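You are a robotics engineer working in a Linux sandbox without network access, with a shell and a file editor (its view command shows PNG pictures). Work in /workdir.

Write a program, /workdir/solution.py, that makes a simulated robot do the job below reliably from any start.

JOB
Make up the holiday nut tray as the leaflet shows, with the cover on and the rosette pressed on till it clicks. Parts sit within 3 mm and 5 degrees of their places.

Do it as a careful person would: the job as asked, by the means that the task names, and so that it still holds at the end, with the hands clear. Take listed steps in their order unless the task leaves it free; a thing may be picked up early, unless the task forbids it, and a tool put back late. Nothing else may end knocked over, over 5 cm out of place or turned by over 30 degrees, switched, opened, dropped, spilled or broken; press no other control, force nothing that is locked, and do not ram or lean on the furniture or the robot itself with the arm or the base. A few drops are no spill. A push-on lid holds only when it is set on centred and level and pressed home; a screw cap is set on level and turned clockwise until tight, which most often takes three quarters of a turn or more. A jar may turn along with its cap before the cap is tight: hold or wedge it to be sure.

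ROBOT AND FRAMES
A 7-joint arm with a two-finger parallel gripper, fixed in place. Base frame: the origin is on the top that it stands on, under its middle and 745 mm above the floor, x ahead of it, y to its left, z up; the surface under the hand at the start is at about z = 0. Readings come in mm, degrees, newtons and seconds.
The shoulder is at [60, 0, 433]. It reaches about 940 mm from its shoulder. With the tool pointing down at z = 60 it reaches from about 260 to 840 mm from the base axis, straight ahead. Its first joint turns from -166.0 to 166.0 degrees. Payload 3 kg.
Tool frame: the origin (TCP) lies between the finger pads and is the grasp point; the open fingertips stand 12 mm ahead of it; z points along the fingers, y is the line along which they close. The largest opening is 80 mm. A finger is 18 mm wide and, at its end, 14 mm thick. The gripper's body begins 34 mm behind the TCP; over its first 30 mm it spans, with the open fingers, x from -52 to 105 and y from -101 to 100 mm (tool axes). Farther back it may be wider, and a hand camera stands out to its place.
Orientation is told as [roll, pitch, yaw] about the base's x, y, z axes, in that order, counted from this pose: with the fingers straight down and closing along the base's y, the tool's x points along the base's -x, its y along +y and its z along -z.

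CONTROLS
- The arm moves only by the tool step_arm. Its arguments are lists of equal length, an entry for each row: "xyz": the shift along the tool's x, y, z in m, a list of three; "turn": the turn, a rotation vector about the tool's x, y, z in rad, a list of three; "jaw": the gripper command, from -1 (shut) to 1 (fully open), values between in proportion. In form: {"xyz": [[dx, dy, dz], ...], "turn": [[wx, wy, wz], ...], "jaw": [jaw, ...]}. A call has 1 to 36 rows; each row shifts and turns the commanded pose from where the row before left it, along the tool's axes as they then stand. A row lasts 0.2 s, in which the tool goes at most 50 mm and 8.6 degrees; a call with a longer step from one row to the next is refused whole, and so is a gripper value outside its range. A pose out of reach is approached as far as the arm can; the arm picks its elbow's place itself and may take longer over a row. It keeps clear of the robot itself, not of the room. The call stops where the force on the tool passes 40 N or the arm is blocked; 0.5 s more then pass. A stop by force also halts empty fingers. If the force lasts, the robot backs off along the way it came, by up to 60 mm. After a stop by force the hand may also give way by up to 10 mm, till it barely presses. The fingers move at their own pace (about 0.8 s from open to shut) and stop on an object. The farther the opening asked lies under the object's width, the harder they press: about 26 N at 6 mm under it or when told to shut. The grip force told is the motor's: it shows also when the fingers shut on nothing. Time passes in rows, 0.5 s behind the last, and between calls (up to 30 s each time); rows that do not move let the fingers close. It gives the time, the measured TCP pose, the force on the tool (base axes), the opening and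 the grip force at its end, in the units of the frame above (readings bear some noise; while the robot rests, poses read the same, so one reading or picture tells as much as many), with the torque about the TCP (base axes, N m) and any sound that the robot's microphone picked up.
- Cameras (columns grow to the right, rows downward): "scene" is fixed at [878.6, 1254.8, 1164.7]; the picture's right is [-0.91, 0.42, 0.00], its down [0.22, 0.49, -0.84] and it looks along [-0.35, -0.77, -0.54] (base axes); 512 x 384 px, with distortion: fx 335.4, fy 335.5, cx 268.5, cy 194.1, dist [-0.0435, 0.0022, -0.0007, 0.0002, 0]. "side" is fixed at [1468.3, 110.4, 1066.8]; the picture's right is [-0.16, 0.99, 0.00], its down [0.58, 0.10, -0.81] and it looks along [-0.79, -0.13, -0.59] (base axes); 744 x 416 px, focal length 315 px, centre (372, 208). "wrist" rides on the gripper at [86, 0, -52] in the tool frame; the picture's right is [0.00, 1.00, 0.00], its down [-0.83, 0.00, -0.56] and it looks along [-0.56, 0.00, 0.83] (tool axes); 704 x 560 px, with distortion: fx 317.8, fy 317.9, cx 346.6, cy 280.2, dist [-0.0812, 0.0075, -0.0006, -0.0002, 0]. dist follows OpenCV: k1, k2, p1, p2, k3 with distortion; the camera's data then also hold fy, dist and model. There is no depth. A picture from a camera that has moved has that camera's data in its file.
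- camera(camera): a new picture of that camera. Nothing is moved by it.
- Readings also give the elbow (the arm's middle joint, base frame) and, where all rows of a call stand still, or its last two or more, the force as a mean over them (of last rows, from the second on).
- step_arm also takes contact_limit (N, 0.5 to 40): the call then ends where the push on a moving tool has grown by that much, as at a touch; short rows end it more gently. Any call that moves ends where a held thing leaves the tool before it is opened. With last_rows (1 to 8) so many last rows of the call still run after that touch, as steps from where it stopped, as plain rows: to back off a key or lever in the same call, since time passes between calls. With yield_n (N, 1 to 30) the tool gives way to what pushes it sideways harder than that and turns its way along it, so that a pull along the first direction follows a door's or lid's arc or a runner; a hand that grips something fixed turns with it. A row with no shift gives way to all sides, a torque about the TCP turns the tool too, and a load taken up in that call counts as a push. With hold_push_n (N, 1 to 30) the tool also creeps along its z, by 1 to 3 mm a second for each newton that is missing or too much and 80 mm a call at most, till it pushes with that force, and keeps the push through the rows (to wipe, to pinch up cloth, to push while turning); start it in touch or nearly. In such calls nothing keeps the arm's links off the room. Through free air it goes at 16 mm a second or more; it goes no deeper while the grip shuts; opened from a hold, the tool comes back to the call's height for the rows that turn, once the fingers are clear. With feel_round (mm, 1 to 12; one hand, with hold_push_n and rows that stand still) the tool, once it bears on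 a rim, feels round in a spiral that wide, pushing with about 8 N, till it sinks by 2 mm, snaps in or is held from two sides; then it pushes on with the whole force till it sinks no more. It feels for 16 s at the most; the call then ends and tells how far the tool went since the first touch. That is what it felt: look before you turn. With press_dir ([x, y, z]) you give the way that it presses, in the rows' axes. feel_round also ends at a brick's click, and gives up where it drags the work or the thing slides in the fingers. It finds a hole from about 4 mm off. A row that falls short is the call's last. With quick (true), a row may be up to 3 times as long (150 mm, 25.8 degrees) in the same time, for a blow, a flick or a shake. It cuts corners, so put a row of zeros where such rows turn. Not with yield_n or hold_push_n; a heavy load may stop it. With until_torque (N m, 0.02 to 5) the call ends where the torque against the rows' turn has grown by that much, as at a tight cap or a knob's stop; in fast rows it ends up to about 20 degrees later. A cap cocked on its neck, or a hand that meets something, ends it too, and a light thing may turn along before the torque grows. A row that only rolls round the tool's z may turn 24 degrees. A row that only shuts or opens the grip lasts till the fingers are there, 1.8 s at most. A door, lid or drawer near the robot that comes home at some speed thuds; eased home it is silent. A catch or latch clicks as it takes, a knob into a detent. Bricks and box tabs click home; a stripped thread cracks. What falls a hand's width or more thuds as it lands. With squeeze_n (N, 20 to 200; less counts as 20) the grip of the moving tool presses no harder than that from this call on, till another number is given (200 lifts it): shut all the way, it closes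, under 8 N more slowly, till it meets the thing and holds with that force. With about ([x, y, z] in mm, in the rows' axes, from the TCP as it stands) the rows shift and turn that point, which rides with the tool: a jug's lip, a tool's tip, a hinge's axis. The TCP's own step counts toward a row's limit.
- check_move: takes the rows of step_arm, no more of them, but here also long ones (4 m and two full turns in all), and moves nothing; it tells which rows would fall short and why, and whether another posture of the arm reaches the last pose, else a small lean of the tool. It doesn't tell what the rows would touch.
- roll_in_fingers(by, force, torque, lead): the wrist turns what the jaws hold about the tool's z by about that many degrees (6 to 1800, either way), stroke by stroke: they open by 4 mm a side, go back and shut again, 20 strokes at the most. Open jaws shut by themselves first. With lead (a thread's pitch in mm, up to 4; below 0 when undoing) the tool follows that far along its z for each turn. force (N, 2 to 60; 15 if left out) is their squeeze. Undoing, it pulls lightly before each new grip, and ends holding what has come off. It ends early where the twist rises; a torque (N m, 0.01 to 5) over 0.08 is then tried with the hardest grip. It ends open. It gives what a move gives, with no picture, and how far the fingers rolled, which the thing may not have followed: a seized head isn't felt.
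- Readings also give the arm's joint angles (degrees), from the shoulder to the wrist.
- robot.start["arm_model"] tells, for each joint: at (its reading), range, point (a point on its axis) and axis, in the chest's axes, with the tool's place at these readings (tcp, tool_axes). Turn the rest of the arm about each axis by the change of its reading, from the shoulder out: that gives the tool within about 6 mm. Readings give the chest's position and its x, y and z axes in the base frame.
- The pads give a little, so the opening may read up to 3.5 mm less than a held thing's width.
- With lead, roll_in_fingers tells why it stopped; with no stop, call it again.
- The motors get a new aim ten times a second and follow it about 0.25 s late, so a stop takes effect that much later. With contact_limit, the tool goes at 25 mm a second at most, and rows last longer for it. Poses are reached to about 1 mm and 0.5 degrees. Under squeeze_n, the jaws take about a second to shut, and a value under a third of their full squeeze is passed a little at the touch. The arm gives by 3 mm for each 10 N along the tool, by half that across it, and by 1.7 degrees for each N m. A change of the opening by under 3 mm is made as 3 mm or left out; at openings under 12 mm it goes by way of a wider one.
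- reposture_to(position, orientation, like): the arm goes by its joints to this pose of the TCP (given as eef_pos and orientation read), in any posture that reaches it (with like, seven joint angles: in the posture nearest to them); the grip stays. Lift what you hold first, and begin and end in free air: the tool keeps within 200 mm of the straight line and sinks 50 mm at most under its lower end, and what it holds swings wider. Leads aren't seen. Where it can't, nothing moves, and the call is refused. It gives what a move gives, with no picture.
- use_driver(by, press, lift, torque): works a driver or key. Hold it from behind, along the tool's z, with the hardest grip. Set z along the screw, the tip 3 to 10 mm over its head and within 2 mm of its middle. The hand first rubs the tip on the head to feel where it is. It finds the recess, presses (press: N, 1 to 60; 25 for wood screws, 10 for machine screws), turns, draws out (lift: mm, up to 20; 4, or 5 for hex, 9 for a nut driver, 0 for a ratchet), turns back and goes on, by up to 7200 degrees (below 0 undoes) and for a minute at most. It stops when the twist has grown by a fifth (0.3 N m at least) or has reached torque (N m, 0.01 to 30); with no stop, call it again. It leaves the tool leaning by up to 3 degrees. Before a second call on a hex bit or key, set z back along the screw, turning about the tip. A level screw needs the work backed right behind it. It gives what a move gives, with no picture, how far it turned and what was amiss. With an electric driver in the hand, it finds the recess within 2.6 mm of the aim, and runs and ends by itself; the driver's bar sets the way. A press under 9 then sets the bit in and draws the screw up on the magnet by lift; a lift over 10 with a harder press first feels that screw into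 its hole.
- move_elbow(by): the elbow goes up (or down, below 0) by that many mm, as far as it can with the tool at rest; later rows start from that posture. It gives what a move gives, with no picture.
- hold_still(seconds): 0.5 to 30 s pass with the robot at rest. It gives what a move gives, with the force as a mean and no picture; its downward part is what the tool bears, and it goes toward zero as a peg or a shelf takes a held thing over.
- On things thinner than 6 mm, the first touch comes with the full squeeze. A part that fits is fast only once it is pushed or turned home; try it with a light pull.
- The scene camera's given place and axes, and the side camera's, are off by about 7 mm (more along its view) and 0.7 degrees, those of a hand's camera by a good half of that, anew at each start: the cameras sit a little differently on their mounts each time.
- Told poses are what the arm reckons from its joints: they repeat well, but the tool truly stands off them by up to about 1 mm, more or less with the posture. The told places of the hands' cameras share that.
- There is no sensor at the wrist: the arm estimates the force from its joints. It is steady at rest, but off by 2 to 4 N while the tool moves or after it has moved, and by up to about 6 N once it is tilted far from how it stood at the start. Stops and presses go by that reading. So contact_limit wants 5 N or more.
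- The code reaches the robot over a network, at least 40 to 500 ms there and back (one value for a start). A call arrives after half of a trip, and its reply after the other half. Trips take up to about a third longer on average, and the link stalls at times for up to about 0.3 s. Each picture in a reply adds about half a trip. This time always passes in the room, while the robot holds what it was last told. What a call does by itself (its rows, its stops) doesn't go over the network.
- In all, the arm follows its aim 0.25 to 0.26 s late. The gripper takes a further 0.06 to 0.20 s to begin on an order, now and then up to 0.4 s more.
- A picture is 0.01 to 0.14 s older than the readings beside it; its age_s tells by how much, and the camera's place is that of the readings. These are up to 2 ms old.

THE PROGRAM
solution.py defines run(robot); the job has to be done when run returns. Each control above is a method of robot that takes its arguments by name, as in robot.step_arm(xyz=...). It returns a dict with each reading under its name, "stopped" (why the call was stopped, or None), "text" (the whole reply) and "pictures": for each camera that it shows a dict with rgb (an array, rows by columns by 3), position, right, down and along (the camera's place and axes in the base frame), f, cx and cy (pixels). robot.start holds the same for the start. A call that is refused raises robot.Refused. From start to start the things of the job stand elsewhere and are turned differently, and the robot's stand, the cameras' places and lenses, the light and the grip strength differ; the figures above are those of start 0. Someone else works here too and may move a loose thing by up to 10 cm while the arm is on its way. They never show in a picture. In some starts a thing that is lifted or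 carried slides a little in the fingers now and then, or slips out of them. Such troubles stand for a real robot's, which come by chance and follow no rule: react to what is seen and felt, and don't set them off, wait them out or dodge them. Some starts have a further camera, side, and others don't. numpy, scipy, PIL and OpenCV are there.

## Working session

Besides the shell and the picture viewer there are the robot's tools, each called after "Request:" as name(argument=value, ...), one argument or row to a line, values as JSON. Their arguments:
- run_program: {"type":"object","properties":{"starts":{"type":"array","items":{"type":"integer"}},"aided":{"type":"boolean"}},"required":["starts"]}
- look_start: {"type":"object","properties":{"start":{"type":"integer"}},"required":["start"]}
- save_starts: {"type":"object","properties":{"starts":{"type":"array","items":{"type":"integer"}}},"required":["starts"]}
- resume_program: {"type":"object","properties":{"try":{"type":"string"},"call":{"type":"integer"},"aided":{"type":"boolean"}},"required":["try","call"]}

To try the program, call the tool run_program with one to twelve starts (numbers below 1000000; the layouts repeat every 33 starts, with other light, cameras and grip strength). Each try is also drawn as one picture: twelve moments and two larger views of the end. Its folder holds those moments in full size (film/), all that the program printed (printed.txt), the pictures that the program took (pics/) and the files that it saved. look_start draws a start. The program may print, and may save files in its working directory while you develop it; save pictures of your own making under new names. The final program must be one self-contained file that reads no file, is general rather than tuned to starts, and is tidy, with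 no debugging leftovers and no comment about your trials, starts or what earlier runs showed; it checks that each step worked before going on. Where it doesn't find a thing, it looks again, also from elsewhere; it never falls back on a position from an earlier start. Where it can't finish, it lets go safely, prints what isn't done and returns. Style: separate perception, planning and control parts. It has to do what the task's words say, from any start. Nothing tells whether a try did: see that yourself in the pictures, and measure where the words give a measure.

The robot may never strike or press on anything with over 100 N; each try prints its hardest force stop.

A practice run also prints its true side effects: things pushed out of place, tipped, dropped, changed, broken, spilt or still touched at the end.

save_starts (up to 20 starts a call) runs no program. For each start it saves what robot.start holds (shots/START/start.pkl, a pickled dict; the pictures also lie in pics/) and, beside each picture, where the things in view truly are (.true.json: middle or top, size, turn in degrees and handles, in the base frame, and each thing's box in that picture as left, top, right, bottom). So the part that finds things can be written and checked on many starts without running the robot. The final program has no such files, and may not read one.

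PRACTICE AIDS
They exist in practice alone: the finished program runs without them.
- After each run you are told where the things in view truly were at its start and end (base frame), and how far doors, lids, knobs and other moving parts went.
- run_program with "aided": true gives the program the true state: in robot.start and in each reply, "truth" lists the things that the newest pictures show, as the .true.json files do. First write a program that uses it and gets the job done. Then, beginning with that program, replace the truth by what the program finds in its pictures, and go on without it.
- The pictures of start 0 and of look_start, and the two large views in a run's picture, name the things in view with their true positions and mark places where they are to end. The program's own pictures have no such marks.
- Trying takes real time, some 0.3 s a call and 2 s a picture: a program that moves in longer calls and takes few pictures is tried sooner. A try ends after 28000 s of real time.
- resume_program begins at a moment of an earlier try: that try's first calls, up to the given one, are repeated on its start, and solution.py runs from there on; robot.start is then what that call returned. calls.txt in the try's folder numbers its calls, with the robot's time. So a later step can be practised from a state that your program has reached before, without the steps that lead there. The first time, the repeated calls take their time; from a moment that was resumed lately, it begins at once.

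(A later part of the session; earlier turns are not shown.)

```bash
cd /workdir && sed -n 1777,2525p solution.py
```

```text
# =============================================================================
# Control
# =============================================================================

MAX_ROWS = 36


class Arm:
    """Moves the tool through poses and keeps track of the commanded pose."""

    def __init__(self, robot):
        self.robot, self.state = robot, robot.start
        self.aim = self.pose
        self.linkage = Linkage(robot.start, self.pose)
        self.opening = FULL_OPENING
        self.snaps = 0                  # how many clicks have been heard

    @property
    def pose(self):
        roll, pitch, yaw = self.state["orientation"]
        return tool_pose(self.state["eef_pos"], yaw, pitch, roll)

    @property
    def gap(self):
        return self.state["finger_gap"]

    @property
    def load(self):
        """The weight that hangs on the tool."""
        return -self.state["contact_force"][2]

    @property
    def posture(self):
        return np.array(self.state["joint angles"])

    @property
    def twist(self):
        """How far the upper arm or the forearm has wound itself from the upright posture."""
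        return max(1.3 * abs(self.posture[2]), abs(self.posture[4]))

    def rows(self, poses):
        steps = [inverse(a) @ b for a, b in zip([self.aim] + poses, poses)]
        return dict(xyz=[(step[:3, 3] / 1000).tolist() for step in steps],
                    turn=[np.radians(turn_vector(step)).tolist() for step in steps],
                    jaw=[2 * self.opening / FULL_OPENING - 1] * len(steps))

    def reaches(self, poses):
        """Whether the arm can follow these poses from where it stands."""
        try:
            reply = self.robot.check_move(**self.rows(poses))
        except self.robot.Refused:
            return False
        return "fall short" not in reply["text"]

    def follow(self, poses, **options):
        """Runs one row for each pose. True if the tool got to the last one unstopped."""
        for first in range(0, len(poses), MAX_ROWS):
            chunk = poses[first:first + MAX_ROWS]
            self.state = self.robot.step_arm(**self.rows(chunk), **options)
            self.snaps += "snap" in str(self.state.get("heard"))
            miss = inverse(chunk[-1]) @ self.pose
            if self.state["stopped"] or length(miss[:3, 3]) > 5 or length(turn_vector(miss)) > 3:
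                self.aim = self.pose
                return False
            self.aim = blend(chunk[-1], self.pose, 0.15)
        return True

    def straight(self, goal, step=40.0, **options):
        return self.follow(paced([self.aim, goal], step), **options)

    def set_opening(self, opening, **options):
        """Moves the fingers, and once more if a stop by force has halted them."""
        self.opening = float(np.clip(opening, 0, FULL_OPENING))
        if not self.follow([self.aim], **options):
            self.follow([self.aim], **options)

    def trim(self, goal):
        """Brings the measured pose as close to the goal as the joints resolve."""
        for _ in range(2):
            miss = inverse(self.pose) @ goal
            if length((goal - self.pose)[:2, 3]) < 0.7 and length(turn_vector(miss)) < 0.45:
                break
            if not self.straight(self.aim @ blend(np.eye(4), miss, 0.7)):
                return
        self.aim = goal

    def press(self, force, **options):
        """Presses straight down with this force, and eases off: a move out of a push starts with a jolt."""
        down = (-UP @ self.aim[:3, :3]).tolist()
        self.follow([self.aim] * 10, hold_push_n=force, press_dir=down, **options)
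        self.aim = self.pose
        if self.load < -6:
            self.follow([self.aim] * 6, hold_push_n=2, press_dir=down)
            self.aim = self.pose

    def take_posture(self, posture):
        """Goes by the joints to this posture. True if it got there."""
        pose = self.linkage.tool(posture)
        try:
            self.state = self.robot.reposture_to(position=pose[:3, 3].tolist(), like=posture.tolist(),
                                                 orientation=tool_angles(pose)[::-1].tolist())
        except self.robot.Refused:
            return False
        self.aim = self.pose
        return not self.state["stopped"]

    def picture(self):
        return self.robot.camera(camera="wrist")["pictures"]["wrist"]


# =============================================================================
# The job
# =============================================================================

ATTEMPTS = 14
CUP_TOLERANCE = 2.5                 # how far a cup may look to be off the middle of its cell
IN_ITS_CELL = 9.0                   # and how far when it still stands in the cell
SEAT_TOLERANCE = 5.0                # the other parts' seats guide them, so they are home or far off
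SNAP_FORCE, LEVELLING_FORCE = 29.0, 18.0
OVERWEIGHT = 5.5                    # no part of the job reads as heavy as this (N)
SAFE_TIPS = 60.0                    # fingertips above this height pass over the small parts


class Setback(Exception):
    """Something did not work, and is to be tried again."""


class Job:
    """Carries out the leaflet's steps and checks each of them."""

    def __init__(self, robot):
        self.arm, self.scene = Arm(robot), Scene()
        self.camera = Camera(robot.start["pictures"]["wrist"], self.arm.pose)
        self.eyes = Eyes(self.camera, self.scene)
        self.steps = leaflet_steps()
        self.fitted = {}                # the number of a step: the part that is in its seat
        self.held = self.hold = None    # the part in the hand, and its pose in the tool frame
        self.came_by = []               # the poses by which it was lifted
        self.taken = None               # the part that was taken for the present step
        self.dropped = False            # whether that one has yet to be looked for
        self.clicked = False            # whether the part that was seated last has clicked
        self.failed_grips = []

    # ---- moving ------------------------------------------------------------

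    def move(self, poses, **options):
        """Follows the poses. False if the arm stopped short."""
        arrived = self.arm.follow(poses, **options)
        self.check_grip()
        return arrived

    def check_grip(self):
        """Notes where the held part is now; a setback if it is no longer in the fingers."""
        part = self.held
        if part is not None:
            part.pose = self.arm.pose @ self.hold
            if self.arm.gap < handling_of(part).least or "left" in str(self.arm.state["stopped"]):
                self.held, self.dropped = None, True
                part.pose = levelled(part.pose, BOARD_TOP)
                raise Setback(f"the {part} slipped out of the fingers")

    def straight(self, goal, step=30.0, **options):
        return self.move(paced([self.arm.aim, goal], step), **options)

    def travel(self, goal):
        """Goes to a pose by a way that touches nothing. False if there is none."""
        obstacles, step = Obstacles(self.scene, [self.held]), 45 if self.held is None else 28
        found = ways(self.arm.aim, goal, obstacles, self.arm.opening, self.held, self.hold)
        for poses in itertools.islice(found, 3):
            if not self.arm.reaches(thinned(poses, 30)):
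                continue
            if self.move(paced(poses, step) + [goal]):
                return True
            stopped = self.arm.state["stopped"]
            if not stopped:
                return length(self.arm.pose[:3, 3] - goal[:3, 3]) < 10
            reached = np.argmin([length(motion_of(inverse(self.arm.aim) @ pose)) for pose in poses])
            went_back = self.move(paced([self.arm.aim, *poses[max(0, reached - 1)::-1]], step))
            if "blocked" not in stopped or not went_back:
                raise Setback(f"the arm was stopped: {stopped}")
        return False

    def rise(self):
        """Takes the hand, and what it holds, straight up out from among the parts."""
        if self.held is not None:
            goal = raised(self.held, self.arm.aim, self.hold, CARRY_BOTTOM + 25)
        else:
            goal = shift(z=max(0.0, 130 - self.arm.aim[2, 3])) @ self.arm.aim
        if not self.straight(goal, 15):
            self.straight(goal, 15)

    def unwind(self, allowed=90):
        """Turns the arm upright if it has wound itself up by more than this. True if it did."""
        if self.held is not None or self.arm.twist < allowed:
            return False
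        self.rise()
        found = unwinding_ways(self.arm.linkage, self.arm.posture, Obstacles(self.scene), self.arm.opening)
        for lifted, upright in itertools.islice(found, 4):
            if self.arm.take_posture(lifted):
                return self.arm.take_posture(upright)
        return False

    # ---- looking -----------------------------------------------------------

    def look(self):
        return View(self.camera, self.arm.picture(), self.arm.gap)

    def look_at(self, target, swivel, distance=290.0, pitch=12.0):
        """A list with a view of the target from this side, or none if that is out of reach."""
        obstacles = Obstacles(self.scene, [self.held])
        for pose in view_poses(target, swivel, self.camera.mount, distance, pitch):
            if obstacles.way_clearance([pose], self.arm.opening, self.held, self.hold) > 15 \
                    and self.travel(pose):
                return [self.look()]
        return self.look_at(target, swivel, distance, pitch) if self.unwind(45) else []

    def survey(self, further=0):
        poses = survey_poses(further)
        self.unwind()
        self.straight(shift(z=max(0.0, poses[0][2, 3] - self.arm.aim[2, 3])) @ self.arm.aim, 45)
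        return [self.look() for pose in poses if self.travel(pose)]

    def get_bearings(self):
        """Finds the tray, the leaflet, the camera's true seat and then all the parts."""
        for further in range(3):
            views = self.survey(further)
            if self.scene.tray is None:
                views += self.study_tray([(view, view.clear()) for view in views])
            if self.scene.tray is not None and self.take_stock(views):
                return
        if self.scene.tray is None:
            raise Setback("the tray was not found")

    def take_stock(self, views):
        """Adds the parts in these views, with a closer look at unclear ones. True if all are found."""
        for spot in self.eyes.take_stock(views)[:3]:
            if self.scene.missing():
                self.eyes.take_stock(self.look_at(spot, 180, 230) + self.look_at(spot, 110, 230))
        return not self.scene.missing()

    def study_tray(self, sights):
        """Finds the tray and calibrates the camera on it. Gives the views taken for that."""
        self.scene.leaflet = find_leaflet(sights) or self.scene.leaflet
        pose = find_tray(sights, WORK_AREA)
        if pose is None:
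            return []
        tray = Part("tray", "", facing_leaflet(pose, self.scene.leaflet))
        self.scene.parts.append(tray)
        close = [view for swivel in (185, 100, 15, -70) for view in self.look_at(tray.middle, swivel)]
        wide = [view for view, _ in showing(sights, tray.middle, 60)]
        if calibrate(self.camera, close, wide, tray):
            self.scene.tray = tray
            balance_white(self.camera, close, tray)
            for view in close + [view for view, _ in sights]:
                view.colours.clear()
            sights = [(view, view.clear()) for view, _ in sights]
            self.scene.leaflet = find_leaflet(sights) or self.scene.leaflet
        else:
            self.scene.parts.remove(tray)
        return close

    def locate(self, part, view):
        """Makes sure where a part is. True if this view told that, False if it took a search."""
        if self.eyes.track(part, [view]) or self.eyes.recognise(part, [view], area_round(part.middle, 200)):
            return True
        print(f"The {part} is not where it was; looking for it.")
        self.search(part)
        return False

    def search(self, part):
        """Looks for a part round its last place from several sides, then all over the table."""
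        spot, views = part.middle, []
        for swivels in ((180, 90, 0), (-70, 135)):
            views += [view for swivel in swivels for view in self.look_at(spot, swivel, 290)]
            if self.eyes.recognise(part, views, area_round(spot, 200)):
                return
        if self.held is not None or not self.eyes.recognise(part, self.survey(1), WORK_AREA):
            raise Setback(f"the {part} was not found")

    def fell_into_seat(self, step):
        """Looks for the part that was dropped. True if it has come to stand at its seat."""
        self.search(self.taken)
        self.dropped = False
        return not self.taken.has_fallen and length((self.taken.pose - self.seat(step))[:3, 3]) < IN_ITS_CELL

    # ---- taking a part -----------------------------------------------------

    def seat(self, step):
        """Where the step's part belongs. The rosette goes on the cover's peg as that stands."""
        if step.kind == "rosette":
            return self.scene.all("cover", "")[0].pose @ shift(z=KNOB_TOP)
        return self.scene.tray.pose @ step.seat

    def first_reachable(self, plans):
        """The cheapest of the plans that the arm can follow, or None."""
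        if not plans:
            return None
        costs = sum((doubts(plans, tool) for tool in self.failed_grips), np.array([p.cost for p in plans]))
        for _ in range(25):
            plan = plans[costs.argmin()]
            if costs.min() == np.inf:
                break
            if self.arm.reaches(rehearsal(self.arm.aim, plan)):
                return plan
            costs += doubts(plans, plan.tool)
        return None

    def direct_plan(self, step, parts):
        return self.first_reachable([plan for part in parts if not part.has_fallen for plan in pick_plans(
            self.scene, part, self.seat(step), self.arm.aim, self.camera.mount)])

    def plan(self, step, parts, aside=False, fallback=None):
        """The best way that the arm can follow to bring one of these parts to its seat.

        Where there is none, or if asked for, it is a way to stand one of them on a free spot first.
        """
        plan = None
        if not aside and not all(part.has_fallen for part in parts):
            plan = self.direct_plan(step, parts) or self.unwind(30) and self.direct_plan(step, parts)
        plan = plan or self.first_reachable(
            [plan for part in parts for plan in aside_plans(self.scene, part, self.arm.aim)]) or fallback
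        if plan is None:
            self.failed_grips = []
            if length((parts[0].middle - self.scene.tray.middle)[:2]) > TRAY_SLAB[0]:
                self.taken = None       # its twin may go first, which leaves more room
            if not self.unwind(30) and not self.make_room(60):
< truncated lines 327-432 >
...n itertools.islice(options, 8):
            if self.travel(shift(z=55) @ release) and self.arm.reaches([release]):
                break
        else:
            return self.put_back()
        if self.straight(shift(z=10) @ release, 3, contact_limit=7):
            self.straight(shift(z=-2) @ release, 1.5, contact_limit=6)
        self.release(HANDLING[part.kind].openings[0])
        self.dropped = tilt(part.pose) > 25
        if not self.dropped:
            part.pose = levelled(part.pose, part_points(part)[:, 2].min())
        self.straight(self.arm.aim @ shift(z=-RETREAT), 12)
        self.rise()

    def stand_up(self):
        """Leans the divider that is held by its edges on a rack, and pushes it upright there."""
        divider, opening = self.held, handling_of(self.held).release
        for _, release, closing, standing in leaning_poses(self.scene, divider, self.hold):
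            if self.travel(shift(z=55) @ release) and self.arm.reaches([release, closing]):
                break
        else:
            return self.put_back()
        if self.straight(shift(z=8) @ release, 3, contact_limit=7):
            self.straight(shift(z=-2) @ release, 1, contact_limit=5)
        self.release(opening)
        self.dropped = True
        self.straight(shift(z=4) @ closing, 2, contact_limit=7)
        self.touch_down(8)
        self.arm.set_opening(0, squeeze_n=HANDLING["divider"].squeeze)
        if HANDLING["divider"].least < self.arm.gap < 2 * DIVIDER_THICKNESS:
            divider.pose, self.dropped = standing, False
        self.arm.set_opening(HANDLING["divider"].release if self.arm.gap < 10 else opening)
        self.straight(self.arm.aim @ shift(z=-RETREAT), 8)
        self.rise()

    # ---- putting it in its seat --------------------------------------------

    def hover(self, step):
        """Brings the held part over its seat and gives the pose that it is to have there."""
        part = self.held
        base = self.scene.all("cover", "")[0] if step.kind == "rosette" else self.scene.tray
        measured = False
        for _ in range(5):
            options = placings(part, inverse(self.hold), self.seat(step), Obstacles(self.scene, [part]), -1.5)
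            options.sort(key=lambda o: o[0] + 3 * swing(self.arm.aim, o[1] @ inverse(self.hold)))
            for _, target in options[:8]:
                over = target @ shift(z=HOVER[step.kind]) @ inverse(self.hold)
                change = inverse(self.arm.aim) @ over
                if measured and length(change[:3, 3]) < 12 and length(turn_vector(change)) < 12:
                    return target
                if self.travel(over):
                    break
            else:
                break
            view = self.look()
            self.measure_hold(view)
            if part.kind == "cover" and not self.eyes.track(base, [view]):
                self.put_back()
                self.locate(base, self.look())
                raise Setback("the tray had moved")
            measured = self.locate(base, view)
        raise Setback(f"the {part} could not be brought over its place")

    def measure_hold(self, view):
        part = self.held
        fit = self.eyes.in_hand(part, view)
        if fit.quality < 0.7 * GOOD_FIT[part.kind]:
            print(f"The {part} does not show clearly in the fingers.")
        else:
            part.pose, self.hold = fit.pose, inverse(self.arm.pose) @ fit.pose

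    def place(self, step, attempt):
        """Puts the held part into its seat and lets go."""
        part, snaps = self.held, self.arm.snaps
        target = self.hover(step)
        first, *middle, last = [target @ pose @ inverse(self.hold) for pose in entry_way(part, attempt)]
        self.straight(first, 12, contact_limit=8)
        self.arm.trim(first)
        if step.kind == "rosette":
            self.straight(middle[0], 1.5, contact_limit=6)
            if self.arm.snaps == snaps:
                self.arm.press(SNAP_FORCE, feel_round=5)
                self.check_grip()
        elif step.kind == "divider":
            if self.find_slots(*middle):
                self.straight(last, 1.3, contact_limit=9)
        elif self.straight(middle[0], 3, contact_limit=7):
            self.straight(last, 1.3, contact_limit=7)
        self.clicked = self.arm.snaps > snaps
        if (inverse(target) @ part.pose)[2, 3] > 4 and not self.clicked:
            if step.kind == "divider":
                self.square_up()
            raise Setback(f"the {part} caught on the way into its place")
        self.release(HANDLING[step.kind].release)
        part.pose = target
        self.straight(self.arm.aim @ shift(z=-RETREAT), 12)

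    def find_slots(self, dipped, slid, level, lowered):
        """Feels a divider's ends into their slots, one after the other. False if it was stopped."""
        if not self.move(wiggled(self.arm.aim, dipped, 0.33, 0.67), contact_limit=10):
            slid = shift(z=(self.arm.aim - dipped)[2, 3]) @ slid
        self.straight(slid, 2)
        return self.move(wiggled(slid, level, 0.02, 0.5) + paced([level, lowered], 3), contact_limit=12)

    def square_up(self):
        """Presses the held divider on the top of a wall of the tray, which levels it in the fingers."""
        self.rise()
        for rest in levelling_poses(self.scene, self.held, self.hold, self.arm.aim):
            if self.travel(shift(z=30) @ rest):
                self.straight(shift(z=-5) @ rest, 1.5, contact_limit=7)
                self.arm.press(LEVELLING_FORCE)
                if -4 < (self.arm.pose - rest)[2, 3] < 14:      # it may have slid down in the fingers
                    self.hold = inverse(self.arm.pose) @ levelled(self.arm.pose @ self.hold, TRAY_TOP)
                return

    def press_home(self, rosette):
        """Presses on the top of a rosette that sits on its peg, unless it has clicked."""
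        if self.clicked:
            return
        top, snaps = moved(rosette.pose, (ROSETTE_HEIGHT + FINGERTIP) * UP), self.arm.snaps
        touch = tool_pose(top, tool_angles(self.arm.aim)[0])
        self.arm.opening = 0
        if self.travel(shift(z=25) @ touch):
            self.straight(shift(z=-4) @ touch, 1.5, contact_limit=6)
            if self.arm.snaps == snaps:
                self.arm.press(SNAP_FORCE)
            self.rise()
        if self.arm.snaps == snaps:
            raise Setback("the rosette is on its peg but has not clicked")

    def release(self, opening):
        self.held = None
        self.arm.set_opening(opening)

    def put_back(self):
        """Sets the held part down where it came from."""
        part, hold = self.held, self.hold
        way = [pose @ inverse(hold) for pose in reversed(self.came_by)]
        if self.travel(way[0]):
            self.move(paced([self.arm.aim, *way[1:], shift(z=-3) @ way[-1]], 3), contact_limit=7)
            part.pose = self.came_by[0]
        else:
            self.straight(shift(z=-part_points(part)[:, 2].min()) @ self.arm.aim, 3, contact_limit=7)
        self.release(handling_of(part).release)
        self.rise()

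    def inspect(self, part, step):
        """Looks how far a part that was let go is off its seat; at a divider from the side."""
        swivel = polar(self.arm.aim)[3]
        if part.kind == "divider":
            swivels = [swivel + side * angle for angle in (75, 105, 50)
                       for side in ((1, -1) if swivel < 60 else (-1, 1))]
        else:
            swivels = [swivel, swivel + (50 if swivel < 60 else -50), 150, 30]
        distance, pitch = 160 if part.is_round else 230, -4 if part.kind == "divider" else 8
        first, error = [], np.inf
        for other in swivels:
            views = self.look_at(part.middle, other, distance, pitch)
            if views and self.locate(self.scene.tray, views[0]):
                both = views + first if error < np.inf else views
                error = self.eyes.seat_error(part, self.seat(step), both)
                if first or error < (IN_ITS_CELL if part.kind == "cup" else SEAT_TOLERANCE):
                    break
                first = views
        return error

    def nudge(self, cup, step):
        """Slides a cup that stands in its cell to the middle of it. False if there is no way to."""
        self.unwind()
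        plan = self.direct_plan(step, [cup])
        if plan is None:
            return False
        self.arm.opening = plan.opening
        if not self.travel(plan.tool @ shift(z=-RETREAT)):
            return False
        self.reach_in(plan)
        hold = self.grip(plan)
        goal = shift(*(self.seat(step) - self.arm.pose @ hold)[:2, 3], 0.4) @ self.arm.pose
        self.straight(goal, 1.5)
        self.arm.trim(goal)
        cup.pose = levelled(self.arm.pose @ hold, TRAY_FLOOR)
        self.release(HANDLING["cup"].release)
        self.straight(self.arm.aim @ shift(z=-RETREAT), 12)
        return True

    def settle(self, part, step):
        """Whether a part that was let go is in its seat. A cup that is a little off is put right."""
        error = self.inspect(part, step)
        if part.kind != "cup":
            return error < SEAT_TOLERANCE
        for wanted in (1.6, 1.9, 2.2):
            if wanted < error < IN_ITS_CELL and self.nudge(part, step):
                error = self.inspect(part, step)
        return error < CUP_TOLERANCE

    # ---- the whole job -----------------------------------------------------

    def make_room(self, farthest):
        """Draws the tray away from the robot's base, if it stands too close. True if it did."""
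        tray = self.scene.tray
        for touch, pull in itertools.islice(towing_plans(self.scene, farthest), 6):
            self.unwind()
            start, end = shift(*(-8 * unit(pull))) @ touch, shift(*pull) @ touch
            self.arm.opening = TOWING_OPENING
            if self.travel(start @ shift(z=-80)) and self.arm.reaches([start, end]):
                before = tray.middle
                if not self.locate(tray, self.look()) or length(tray.middle - before) > 4:
                    return self.make_room(farthest)
                if self.straight(start @ shift(z=-20), 8, contact_limit=7) \
                        and self.straight(start, 2.5, contact_limit=7):
                    self.straight(end, 1.5)
                    self.scene.move(tray, shift(*(self.arm.pose - touch)[:2, 3]) @ tray.pose)
                    self.straight(shift(*(-5 * unit(pull))) @ self.arm.aim, 5)
                self.rise()
                self.locate(tray, self.look())
                return True
        return False

    def recover(self, setback):
        print(f"Setback: {setback}.")
        with contextlib.suppress(Setback):
            self.rise()

    def persist(self, action, *arguments):
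        """Does something, and does it again after a setback, three times at the most."""
        for _ in range(2):
            try:
                return action(*arguments)
            except Setback as setback:
                self.recover(setback)
        return action(*arguments)

    def carry_out(self, number, in_tray=None):
        """Does a step of the leaflet. A part that is in the tray already is checked first."""
        step, tries, last_try = self.steps[number], 0, 1
        self.taken, self.failed_grips, self.dropped = in_tray, [], False
        for _ in range(ATTEMPTS):
            try:
                if self.dropped and self.fell_into_seat(step):
                    in_tray = self.taken
                if in_tray is None:
                    if self.held is None:
                        if step.kind == "cover":
                            self.see_to_cups()
                        last_try = tries + (HANDLING[step.kind].tries if self.pick(step) else 0)
                    if tries == last_try:
                        self.stand_aside()
                        continue
                    tries += 1
                    self.place(step, tries - 1)
                part, in_tray = self.taken, None
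                part.placed = False
                if self.settle(part, step):
                    part.placed, self.fitted[number] = True, part
                    return
                print(f"The {part} does not sit right.")
            except Setback as setback:
                self.recover(setback)
        raise Setback(f"the {name(step)} could not be put in its place")

    def see_to_cups(self):
        """Looks over the filled tray, if nothing lies on it, and puts right the cups that have shifted."""
        tray = self.scene.tray
        if any(cover.has_fallen for cover in self.scene.all("cover", "")):
            return
        views = self.look_at(tray.middle, 150, 220, 20) + self.look_at(tray.middle, 60, 220, 20)
        if views and self.locate(tray, views[-1]):
            errors = {number: self.eyes.seat_error(part, self.seat(self.steps[number]), views)
                      for number, part in self.fitted.items() if part.kind == "cup"}
            for number in (number for number in errors if errors[number] > CUP_TOLERANCE - 0.3):
                self.carry_out(number, self.fitted.pop(number))
                self.taken = None

    def right_rosette(self):
        """Stands up a tipped rosette before the cover is on, which would leave the hand less room."""
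        step, self.taken, self.failed_grips = self.steps[-1], None, []
        for rosette, _ in itertools.product(self.scene.all("rosette", ""), range(4)):
            try:
                if self.dropped:
                    self.fell_into_seat(step)
                if self.held is None and rosette.has_fallen and tilt(rosette.pose) < 120:
                    self.pick(step)
                if self.held is not None:
                    self.stand_aside()
            except Setback as setback:
                self.recover(setback)
        if self.held is not None:
            self.put_back()

    def do_all(self):
        self.persist(self.get_bearings)
        self.persist(self.make_room, 40)
        for number, step in enumerate(self.steps):
            if step.kind == "cover":
                self.right_rosette()
            self.carry_out(number)
        rosette = self.fitted.pop(number)
        self.persist(self.press_home, rosette)
        self.fitted[number] = rosette

    def withdraw(self):
        """Puts back what is still held and takes the hand clear."""
        with contextlib.suppress(Setback):
            if self.held is not None:
                self.put_back()
        self.release(self.arm.opening or FULL_OPENING)
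        self.straight(shift(z=max(0.0, 220 - self.arm.aim[2, 3])) @ self.arm.aim)


def run(robot):
    job = Job(robot)
    try:
        job.do_all()
    except (Setback, robot.Refused) as setback:
        print(f"Stopping: {setback}.")
    job.withdraw()
    left = [name(step) for number, step in enumerate(job.steps) if number not in job.fitted]
    print("Not done: " + ", ".join(left) + "." if left else "The tray is made up.")
```

```bash
cd /workdir && ls runs/047_start1050/pics | tr '\n' ' ' | head -c 1500; echo; head -70 runs/047_start1050/calls.txt | cut -c1-150; cat dev/drop.txt; cat dev/hooks.py
```

```text
000_scene.json 000_scene.png 000_side.json 000_side.png 000_wrist.json 000_wrist.png 005_wrist.json 005_wrist.png 008_wrist.json 008_wrist.png 012_wrist.json 012_wrist.png 015_wrist.json 015_wrist.png 019_wrist.json 019_wrist.png 022_wrist.json 022_wrist.png 026_wrist.json 026_wrist.png 029_wrist.json 029_wrist.png 033_wrist.json 033_wrist.png 036_wrist.json 036_wrist.png 040_wrist.json 040_wrist.png 044_wrist.json 044_wrist.png 047_wrist.json 047_wrist.png 051_wrist.json 051_wrist.png 056_wrist.json 056_wrist.png 072_wrist.json 072_wrist.png 075_wrist.json 075_wrist.png 079_wrist.json 079_wrist.png 089_wrist.json 089_wrist.png 100_wrist.json 100_wrist.png 115_wrist.json 115_wrist.png 118_wrist.json 118_wrist.png 122_wrist.json 122_wrist.png 125_wrist.json 125_wrist.png 130_wrist.json 130_wrist.png 133_wrist.json 133_wrist.png 136_wrist.json 136_wrist.png 141_wrist.json 141_wrist.png 145_wrist.json 145_wrist.png 148_wrist.json 148_wrist.png 153_wrist.json 153_wrist.png 156_wrist.json 156_wrist.png 159_wrist.json 159_wrist.png 164_wrist.json 164_wrist.png 167_wrist.json 167_wrist.png 171_wrist.json 171_wrist.png 175_wrist.json 175_wrist.png 179_wrist.json 179_wrist.png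 182_wrist.json 182_wrist.png 186_wrist.json 186_wrist.png 190_wrist.json 190_wrist.png 193_wrist.json 193_wrist.png 198_wrist.json 198_wrist.png 201_wrist.json 201_wrist.png 204_wrist.json 204_wrist.png 209_wrist.json 209_wrist.png 212_wrist.json 212_wrist.png 215_wrist.json 215_wrist.png 220_wrist.json 220_wris
1 1.6 s step_arm
2 2.0 s check_move
3 6.5 s step_arm
4 6.9 s camera
5 7.6 s check_move
6 10.3 s step_arm
7 10.7 s camera
8 11.3 s check_move
9 14.0 s step_arm
10 14.4 s camera
11 15.0 s check_move
12 17.7 s step_arm
13 18.1 s camera
14 18.7 s check_move
15 21.4 s step_arm
16 21.8 s camera
17 22.4 s check_move
18 25.1 s step_arm
19 25.5 s camera
20 26.1 s check_move
21 33.0 s step_arm
22 33.4 s camera
23 34.0 s check_move
24 36.9 s step_arm
25 37.3 s camera
26 38.0 s check_move
27 40.9 s step_arm
28 41.3 s camera
29 41.9 s check_move
30 44.8 s step_arm
31 45.2 s camera
32 45.8 s check_move
33 48.7 s step_arm
34 49.2 s camera
35 53.7 s check_move
36 59.4 s step_arm
37 59.8 s camera
38 60.4 s check_move
39 64.1 s step_arm
40 64.5 s camera
41 65.3 s check_move
42 69.0 s step_arm
43 69.5 s camera
44 85.0 s check_move
45 85.5 s check_move
46 87.8 s step_arm
47 88.3 s camera
48 89.3 s check_move
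49 91.2 s step_arm
50 95.9 s step_arm
51 97.4 s step_arm
52 98.7 s step_arm
53 100.8 s step_arm
54 101.3 s check_move
55 102.8 s step_arm
56 104.8 s step_arm
57 105.2 s check_move
58 112.8 s step_arm
59 113.2 s camera
60 113.8 s check_move
61 117.7 s step_arm
62 118.1 s camera
63 118.8 s check_move
64 122.7 s step_arm
65 123.0 s camera
66 126.9 s step_arm
67 129.2 s reposture_to
68 132.2 s reposture_to
69 133.4 s step_arm
70 134.0 s check_move
_rows=Arm.rows; _D=dict(arm=False,seen=set())
def _rows2(s,poses):
    r=_rows(s,poses)
    if _D['arm'] and _D['arm']!='check' and len(poses)>6 and _D.get('go'):
        k=max(1,min(len(poses)-6,int(len(poses)*_D['arm']))); r['jaw'][k:k+3]=[-0.75]*3; _D['arm']=False; _ev('INJECT drop row',k,len(poses))
    return r
Arm.rows=_rows2
_fo=Arm.follow
def _fo2(s,poses,**k):
    _D['go']=True
    try: return _fo(s,poses,**k)
    finally: _D['go']=False
Arm.follow=_fo2
_hv=Job.hover
def _hover(s,step):
    if id(s.held) not in _D['seen']:
        _D['seen'].add(id(s.held)); _D['arm']=[0.1,0.3,0.5,0.7][(len(_D['seen'])+int(s.scene.tray.pose[0,3]))%4]
    return _hv(s,step)
Job.hover=_hover
ATTEMPTS=6
def _all(s):
    s.persist(s.get_bearings); s.persist(s.make_room,40)
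    for i in range(4): s.carry_out(i)
Job.do_all=_all
# ---- dev hooks ----
import pickle as _pk, time as _time
_LOG=dict(views=[],events=[],calls=[]); _COL={'hazelnut':'red','chickpea':'blue','pistachio':'green','raisin':'white','turkish':'purple'}
_S=dict(job=None,truth=None,n=0)
def _t(): return _S['job'].arm.state['time']
def _ev(*a): _LOG['events'].append('%6.1f #%d '%(_t(),_S['n'])+' '.join(str(x) for x in a))
def _r(v,n=1): return np.round(np.asarray(v,float),n).tolist()
def _err(part,pose=None):
    pose=part.pose if pose is None else pose; mid=moved(pose,[0,0,part.height/2]); best=None
    for t in _S['truth'] or []:
        n=t['name'].split()
        if n[-1]==part.kind and (part.kind not in('cup','divider') or _COL.get(n[0],n[0])==part.variety):
            d=mid-np.array(t['centre'])
            if best is None or length(d)<length(best[0]): best=d,t
    if best is None: return ''
    return 'err%s tilt %.1f/%s'%(_r(best[0]),tilt(pose),best[1]['tilt'])+('' if part.is_round else ' dyaw %.1f'%((heading(pose[:3,0])-best[1]['yaw']+90)%180-90))
class _Robot:
    def __init__(s,r): s.r=r; s.start=r.start; s.Refused=r.Refused
    def __getattr__(s,name):
        def call(**kw):
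            _S['n']+=1
            try: rep=getattr(s.r,name)(**kw)
            except s.Refused as e: _ev('REFUSED',name,str(e)[:200]); raise
            if name=='camera': _S['truth']=rep.get('truth'); _S['pic']=_S['n']
            elif name=='check_move':
                if 'fall short' in rep['text']: _ev('check',len(kw['xyz']),rep['text'][:230].replace('\n',' '))
            else:
                _LOG['calls'].append((_S['n'],name,{k:(len(v) if k in('xyz','turn','jaw') else v) for k,v in kw.items()},{k:v for k,v in rep.items() if k not in('truth','pictures','text')}))
                if rep.get('stopped') or rep.get('heard'): _ev('stop',str(rep.get('stopped')).replace('the force on the tool changed by as much as was asked','contact').split(';')[0][:90],'heard',rep.get('heard'),rep['eef_pos'],'F',rep['contact_force'],'gap',rep['finger_gap'])
            return rep
        return call
def _wrap(cls,name,after):
    f=getattr(cls,name)
    def g(self,*a,**k):
        r=f(self,*a,**k); after(self,r,*a,**k); return r
    setattr(cls,name,g)
def _pic(self,r):
    j=_S['job']
    _LOG['views'].append(dict(n=_S['n'],pic={k:v for k,v in r.items() if k!='rgb'},gap=self.gap,pose=self.pose,truth=_S['truth'],
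        parts=[(p.kind,p.variety,p.pose.copy(),p.placed,p is j.held) for p in j.scene.parts],leaflet=j.scene.leaflet,spots=list(j.scene.free_spots),hold=j.hold,came_by=j.came_by,fitted={k:j.scene.parts.index(p) for k,p in j.fitted.items()},opening=self.opening))
_wrap(Arm,'picture',_pic)
_wrap(Eyes,'fit',lambda s,f,p,*a,**k:_ev('  fit',p,'q%.2f'%f.quality,_r(f.scores,2),'shown%.2f'%f.shown,'moved',_r(motion_of(inverse(p.pose)@f.pose)),_err(p,f.pose)) if f.quality<0.45 or p is not None and not (p.is_round and _S.get('nb')) else None)
_cn=Eyes.check_neighbours
def _cn2(s,*a): _S['nb']=1; _cn(s,*a); _S['nb']=0
Eyes.check_neighbours=_cn2
_wrap(Eyes,'in_hand',lambda s,f,p,v:_ev('  hand',p,'q%.2f'%f.quality,_r(f.scores,2),'slid',_r(motion_of(inverse(p.pose)@f.pose)),'doubt',_r(f.doubt),_err(p,f.pose),'gap',v.opening))
_wrap(Eyes,'recognise',lambda s,r,p,v,a:_ev('  recognise',p,r,len(v),_r(p.middle),_err(p)))
_wrap(Arm,'press',lambda s,r,*a,**k:_ev("PRESS",s.state['text'][s.state['text'].find('finger_force'):].replace('\n',' ')[-330:]))
_wrap(Eyes,'take_stock',lambda s,r,v:_ev('stock',not s.scene.missing(),_r(r,0),len(v),len(s.scene.parts),'mount',_r(s.camera.mount[:3,3]),'leaflet',s.scene.leaflet and _r(list(s.scene.leaflet[0][:3,3])+[s.scene.leaflet[1]],0)))
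_wrap(Job,'plan',lambda s,p,*a:_ev('ASIDE tilt%.0f->%.0f'%(tilt(p.part.pose),tilt(p.release@inverse(p.grip))) if p.aside else 'plan',p.part,'cost%.0f'%p.cost,_r(polar(p.tool),0),'->',_r(polar(p.release),0),p.opening))
_wrap(Job,'travel',lambda s,r,g:None if r else _ev('NOWAY',_r(polar(s.arm.aim),0),'->',_r(polar(g),0),_r(s.arm.posture,0)))
_fi=Fit.__init__
def _fi2(s,*a,**k): _fi(s,*a,**k); _S['fit']=s
Fit.__init__=_fi2
_wrap(Job,'nudge',lambda s,r,*a:_ev('NUDGE',r))
_wrap(Arm,'take_posture',lambda s,r,p:_ev('POSTURE',r,_r(p,0),_r(s.posture,0)))
_wrap(Eyes,'seat_error',lambda s,r,p,seat,v:_ev('SITS',p,'%.1f'%r,'q%.2f'%_S['fit'].quality,_r(_S['fit'].scores,2),'shown%.2f'%_S['fit'].shown,_r(motion_of(inverse(seat if p.is_round else nearest_alike(seat,p.pose))@_S['fit'].pose)),_err(p,_S['fit'].pose)))
_print=print
def print(*a): _ev('PRINT',*a); _print('%.0fs'%_t(),*a)
_init=Job.__init__
def _init2(s,r): _init(s,r); _S['job']=s
Job.__init__=_init2
def _judge(T):
    tr=[t for t in T if t['name']=='marble tray']
    if not tr: return 'JUDGE no tray'
    tr=tr[0]; P=shift(*tr['centre'][:2])@turn(z=tr['yaw']); out=[]; worst=0
    for st in leaflet_steps():
        want=moved(P@st.seat,[0,0,Part(st.kind,st.variety,P).height/2]) if st.kind!='cover' else moved(P,[0,0,48])
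        c=[t for t in T if t['name'].split()[-1]==st.kind and (st.kind not in('cup','divider') or _COL.get(t['name'].split()[0],t['name'].split()[0])==st.variety)]
        d=min([length(want-t['centre']) for t in c],default=99); worst=max(worst,d)
        if d>2.2: out.append('%s %.1f'%(name(st),d))
    return 'JUDGE %s worst %.1f %s'%('OK' if worst<3 else 'BAD',worst,', '.join(out))
def _final(robot):
    T=robot.camera(camera='wrist').get('truth') if 'truth' in robot.start else None
    r=_judge(T) if T else ''; _ev(r); return r
_run=run
def run(robot):
    t0=_time.process_time()
    try: _run(_Robot(robot))
    except Exception:
        import traceback; _print(traceback.format_exc()[-900:])
    _print(_final(robot))
    j=_S['job']; _LOG['cast']=j.camera.cast; _LOG['seat']=j.camera.seat; _LOG['correction']=j.camera.correction
    _pk.dump(_LOG,open('log.pkl','wb')); open('events.txt','w').write('\n'.join(_LOG['events'])+'\n')
    _print('calls',_S['n'],'pics',len(_LOG['views']),'cpu %.0f'%(_time.process_time()-t0))
#RESUME
```

```bash
cd /workdir && sed -n 2100,2210p solution.py; sed -n 70,125p runs/047_start1050/calls.txt | tr '\n' ';'
```

```text
            if length((parts[0].middle - self.scene.tray.middle)[:2]) > TRAY_SLAB[0]:
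                self.taken = None       # its twin may go first, which leaves more room
            if not self.unwind(30) and not self.make_room(60):
                self.search(parts[0])
            raise Setback(f"no way was found to take the {name(step)}")
        return plan

    def approach(self, step):
        """Brings the hand in front of a part for this step and gives the plan to take it."""
        parts = [part for part in self.scene.all(step.kind, step.variety)
                 if not part.placed and self.taken in (None, part)]
        if not parts:
            self.take_stock(self.survey(1))
            raise Setback(f"no {name(step)} was at hand")
        self.unwind()
        plan, standoff = self.plan(step, parts), shift(z=-HANDLING[step.kind].standoff)
        for looks_taken in range(5):
            self.arm.opening = plan.opening
            if not self.travel(plan.tool @ standoff):
                self.failed_grips.append(plan.tool)
                break
            view, expected = self.look(), stance(plan.part)
            in_view, kept = self.locate(plan.part, view), None
            if in_view:
                self.eyes.check_neighbours(plan.part, view)
                found = stance(plan.part)
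                if length(motion_of(inverse(expected) @ found)) < 6:
                    kept = plan._replace(tool=found @ inverse(expected) @ plan.tool)
            if kept and looks_taken > 1:        # no more wavering
                return kept
            plan = self.plan(step, [plan.part], plan.aside and in_view, kept)
            change = inverse(self.arm.aim) @ plan.tool @ standoff
            if in_view and length(change[:3, 3]) < 30 and length(turn_vector(change)) < 25:
                return plan
        raise Setback(f"the hand did not get to the {plan.part}")

    def reach_in(self, plan):
        """Feels the way to the plan's grip. Gives by how much the fingers were stopped short of it."""
        self.arm.opening = plan.opening
        near = plan.tool @ shift(z=-np.clip(SAFE_TIPS + FINGERTIP - plan.tool[2, 3], 26, 55))
        lined_up = plan.tool @ shift(z=-0.8 * HANDLING[plan.part.kind].standoff)
        close = plan.tool @ shift(z=-10)
        last_step = 1.2 if tips_height(plan.tool, plan.opening) < BOARD_TOP + 3 else 3
        self.move(paced([self.arm.aim, lined_up, near], 25))
        if self.move(paced([self.arm.aim, close], 3) + paced([close, plan.tool], last_step), contact_limit=7):
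            return 0.0
        short = length(self.arm.pose[:3, 3] - plan.tool[:3, 3])
        if short > (7 if plan.part.kind == "rosette" and not plan.aside else 3):
            self.failed_grips.append(plan.tool)
            self.straight(near, 15)
            raise Setback(f"the fingers met something on the way to the {plan.part}")
        self.straight(shift(z=0.7) @ self.arm.aim)
        return short

    def touch_down(self, depth):
        """Goes on along the fingers by this much, or till they are just clear of what they meet."""
        if not self.straight(self.arm.aim @ shift(z=depth), 1, contact_limit=6):
            self.straight(self.arm.aim @ shift(z=-0.5))

    def grip(self, plan):
        """Shuts the fingers on the plan's part and gives its pose in the tool frame."""
        handling, hold = handling_of(plan.part), inverse(plan.grip)
        hold[[0, 2], 3] += (inverse(self.arm.pose) @ plan.tool)[[0, 2], 3]
        self.arm.set_opening(0, squeeze_n=handling.squeeze)
        if not handling.least < self.arm.gap < handling.release - 6:
            self.failed_grips.append(plan.tool)
            self.arm.set_opening(plan.opening)
            raise Setback(f"the fingers did not close on the {plan.part}")
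        return hold

    def pick(self, step):
        """Takes a part for this step and lifts it. True if this grip is fit to seat it with."""
        plan = self.approach(step)
        part, short = plan.part, self.reach_in(plan)
        if part.kind == "divider" and plan.aside:
            self.touch_down(PINCH_DEPTH)
        self.hold = self.grip(plan)
        if self.taken is None and part.kind != "rosette" and tilt(part.pose) < 3 and part.pose[2, 3] < 11:
            self.scene.free_spots.append(part.pose[:3, 3])
        self.held = self.taken = part
        self.lift(plan)
        return not plan.aside and short < 3

    def lift(self, plan):
        """Lifts the part just gripped. It is let go again if something else comes up with it."""
        part, gripped, idle = self.held, self.arm.aim, self.arm.load
        way = lifting_way(part, gripped, self.hold, self.arm.gap, Obstacles(self.scene, [part]))
        self.came_by = [pose @ self.hold for pose in [gripped, *way]]
        if part.home is None:
            part.home = levelled(self.came_by[-1], part.pose[2, 3])
        elif part.kind == "cover" and plan.aside:
            self.came_by = [shift(z=z) @ plan.release @ self.hold for z in (0, 55)]
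        for pose in way:
            arrived = self.straight(pose, 12)
            if pose is way[0] and self.arm.load > max(OVERWEIGHT, idle + 3):
                self.straight(gripped, 2)
                self.release(plan.opening)
                self.failed_grips.append(plan.tool)
                raise Setback(f"the {part} is stuck to something")
            if not arrived:
                raise Setback(f"the {part} did not come up freely")

    def stand_aside(self):
        """Lets the held part go on a free spot, from where it is taken again."""
        part = self.held
        if part.kind == "divider" and part.has_fallen:
            return self.stand_up()
        options = landings(landing_poses(self.scene, part), part, self.arm.pose) if part.is_round else []
        for _, release in itertools.islice(options, 8):
            if self.travel(shift(z=55) @ release) and self.arm.reaches([release]):
                break
70 134.0 s check_move;71 134.4 s check_move;72 139.2 s step_arm;73 139.6 s camera;74 140.7 s check_move;75 142.7 s step_arm;76 147.5 s step_arm;77 148.8 s step_arm;78 150.1 s step_arm;79 152.1 s step_arm;80 152.6 s check_move;81 156.5 s step_arm;82 156.9 s camera;83 158.8 s step_arm;84 159.9 s step_arm;85 161.0 s step_arm;86 168.0 s step_arm;87 169.5 s step_arm;88 177.2 s step_arm;89 180.2 s step_arm;90 181.7 s step_arm;91 183.9 s step_arm;92 184.3 s check_move;93 187.8 s step_arm;94 188.2 s camera;95 189.8 s check_move;96 193.3 s step_arm;97 193.8 s camera;98 194.4 s check_move;99 198.3 s step_arm;100 198.6 s camera;101 199.2 s check_move;102 203.2 s step_arm;103 203.6 s camera;104 206.5 s step_arm;105 207.7 s check_move;106 214.0 s step_arm;107 214.4 s camera;108 215.0 s check_move;109 218.9 s step_arm;110 219.3 s camera;111 220.0 s check_move;112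 223.9 s step_arm;113 224.3 s camera;114 227.6 s step_arm;115 228.8 s check_move;116 235.2 s step_arm;117 235.5 s camera;118 236.2 s check_move;119 240.1 s step_arm;120 240.5 s camera;121 241.1 s check_move;122 245.1 s step_arm;123 245.5 s camera;124 249.0 s step_arm;125 250.3 s check_move;
```

```bash
cd /workdir && cat dev/mont.py | head -30; python3 - <<'EOF'
from PIL import Image, ImageDraw
ns=[79,89,100,115,118,122,125,130,133]
W,H=528,420
im=Image.new('RGB',(W*3,H*3))
for i,n in enumerate(ns):
    a=Image.open(f'/workdir/runs/047_start1050/pics/{n:03d}_wrist.png').resize((W,H))
    ImageDraw.Draw(a).text((5,5),str(n),fill=(255,0,0))
    im.paste(a,((i%3)*W,(i//3)*H))
im.save('/tmp/m1050.png')
EOF
```

```text
import sys,cv2,numpy as np
out=sys.argv[1]; cols=int(sys.argv[2]); sc=float(sys.argv[3]); rot=int(sys.argv[4])
ims=[]
for f in sys.argv[5:]:
    im=cv2.imread(f)
    if rot: im=im[::-1,::-1].copy()
    im=cv2.resize(im,None,fx=sc,fy=sc,interpolation=cv2.INTER_CUBIC if sc>1 else cv2.INTER_AREA)
    cv2.putText(im,f.split('/')[-1][:-4],(4,14),0,0.5,(255,255,0),1)
    ims.append(im)
h=max(i.shape[0] for i in ims); w=max(i.shape[1] for i in ims)
ims=[cv2.copyMakeBorder(i,0,h-i.shape[0],0,w-i.shape[1],0) for i in ims]
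while len(ims)%cols: ims.append(ims[0]*0)
cv2.imwrite(out,np.vstack([np.hstack(ims[i:i+cols]) for i in range(0,len(ims),cols)]))
```

View /tmp/m1050.png

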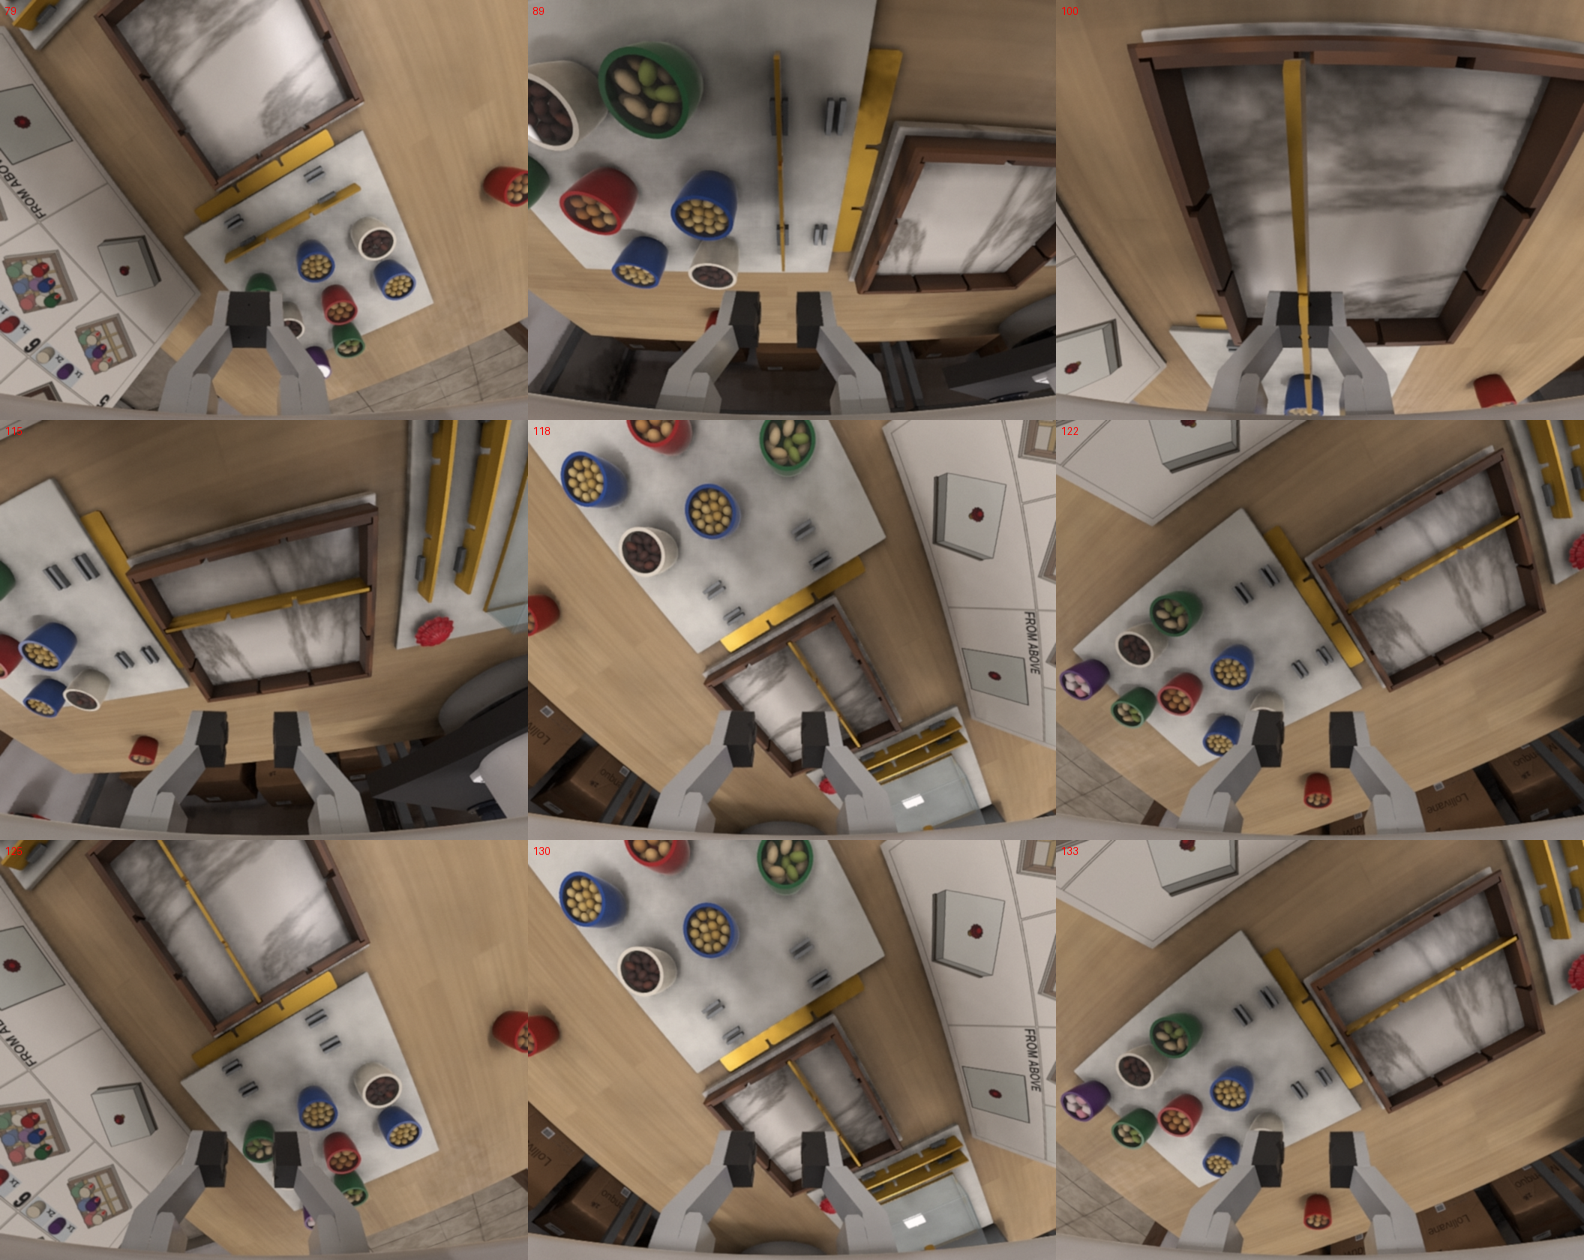

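```bash
cd /workdir && for d in runs/03[124]_start*; do echo "== $d"; grep -a "recognise\|INJECT" $d/events.txt | awk '{ $1=""; print }' | cut -c1-140 | uniq | head -0; grep -a "Stopping\|made up\|Not done" $d/printed.txt | cut -c1-90 | head -2; grep -a "recognise" $d/events.txt | tail -1 | cut -c1-150;  grep -a -c "no way was found" $d/printed.txt; done
```

```text
== runs/031_start25
246s Stopping: the long divider could not be put in its place.
248s Not done: long divider, long divider, short divider, short divider, red cup, blue cup
 242.9 #130   recognise long divider True 3 [361.4, 133.8, 37.9] err[-0.6, -1.2, -0.1] tilt 93.5/90 dyaw 0.4
4
== runs/031_start45
426s Stopping: the short divider could not be put in its place.
429s Not done: short divider, short divider, red cup, blue cup, green cup, white cup, purp
 422.1 #260   recognise short divider True 3 [406.6, -102.8, 6.8] err[0.6, 0.2, 0.8] tilt 118.4/112 dyaw 0.3
5
== runs/031_start54
186s Stopping: the long divider could not be put in its place.
188s Not done: long divider, long divider, short divider, short divider, red cup, blue cup
 184.1 #113   recognise long divider True 3 [578.9, 126.5, 33.3] err[0.9, 0.5, 1.3] tilt 103.1/96 dyaw 0.1
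5
== runs/032_start25
420s Stopping: the short divider could not be put in its place.
422s Not done: short divider, short divider, red cup, blue cup, green cup, white cup, purp
 389.4 #206   recognise short divider True 3 [356.4, -133.0, 9.5] err[-0.6, -0.0, -0.5] tilt 88.2/90 dyaw 0.0
4
== runs/032_start54
206s Stopping: the long divider could not be put in its place.
208s Not done: long divider, long divider, short divider, short divider, red cup, blue cup
 101.7 #64   recognise long divider True 3 [578.2, 125.0, 34.1] err[0.2, -0.0, 2.1] tilt 103.6/96 dyaw 0.3
0
== runs/032_start55
240s Stopping: the long divider could not be put in its place.
243s Not done: long divider, long divider, short divider, short divider, red cup, blue cup
 236.1 #113   recognise long divider True 3 [551.2, 112.8, 2.5] err[0.2, -0.2, 0.5] tilt 97.6/90 dyaw -0.3
5
== runs/032_start56
522s Stopping: the long divider could not be put in its place.
525s Not done: long divider, short divider, short divider, red cup, blue cup, green cup, w
 472.8 #281   recognise long divider True 3 [578.4, 147.6, 19.1] err[0.4, 0.6, 1.1] tilt 83.9/90 dyaw 0.6
2
== runs/032_start59
512s Stopping: the short divider could not be put in its place.
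514s Not done: short divider, short divider, red cup, blue cup, green cup, white cup, purp
 507.3 #255   recognise short divider True 3 [374.3, -129.7, 20.9] err[0.3, 0.3, 1.9] tilt 0.1/0 dyaw -0.1
5
== runs/032_start60
178s Stopping: the long divider could not be put in its place.
180s Not done: long divider, long divider, short divider, short divider, red cup, blue cup
 175.7 #107   recognise long divider True 3 [591.5, 145.2, 14.9] err[0.5, 0.2, 0.9] tilt 60.2/68 dyaw -0.5
5
== runs/034_start25
815s Stopping: the short divider could not be put in its place.
817s Not done: short divider, red cup, blue cup, green cup, white cup, purple cup, white c
 810.4 #411   recognise short divider True 3 [358.9, -74.0, 27.0] err[-1.1, -1.0, 2.0] tilt 1.3/0 dyaw 0.4
8
== runs/034_start54
426s Not done: red cup, blue cup, green cup, white cup, purple cup, white cup, green cup, 
 379.4 #232   recognise short divider True 3 [387.6, -103.0, 19.4] err[0.6, -0.0, 0.4] tilt 0.5/0 dyaw -0.1
0
== runs/034_start56
445s Not done: red cup, blue cup, green cup, white cup, purple cup, white cup, green cup, 
 392.2 #220   recognise short divider True 3 [432.3, -40.8, 48.8] err[0.3, 1.2, 1.8] tilt 1.4/0 dyaw -0.0
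0
== runs/034_start60
286s Stopping: the long divider could not be put in its place.
288s Not done: long divider, long divider, short divider, short divider, red cup, blue cup
 219.1 #135   recognise long divider True 3 [595.2, 145.7, 10.1] err[0.2, -0.3, 0.1] tilt 92.5/90 dyaw 0.1
3
```

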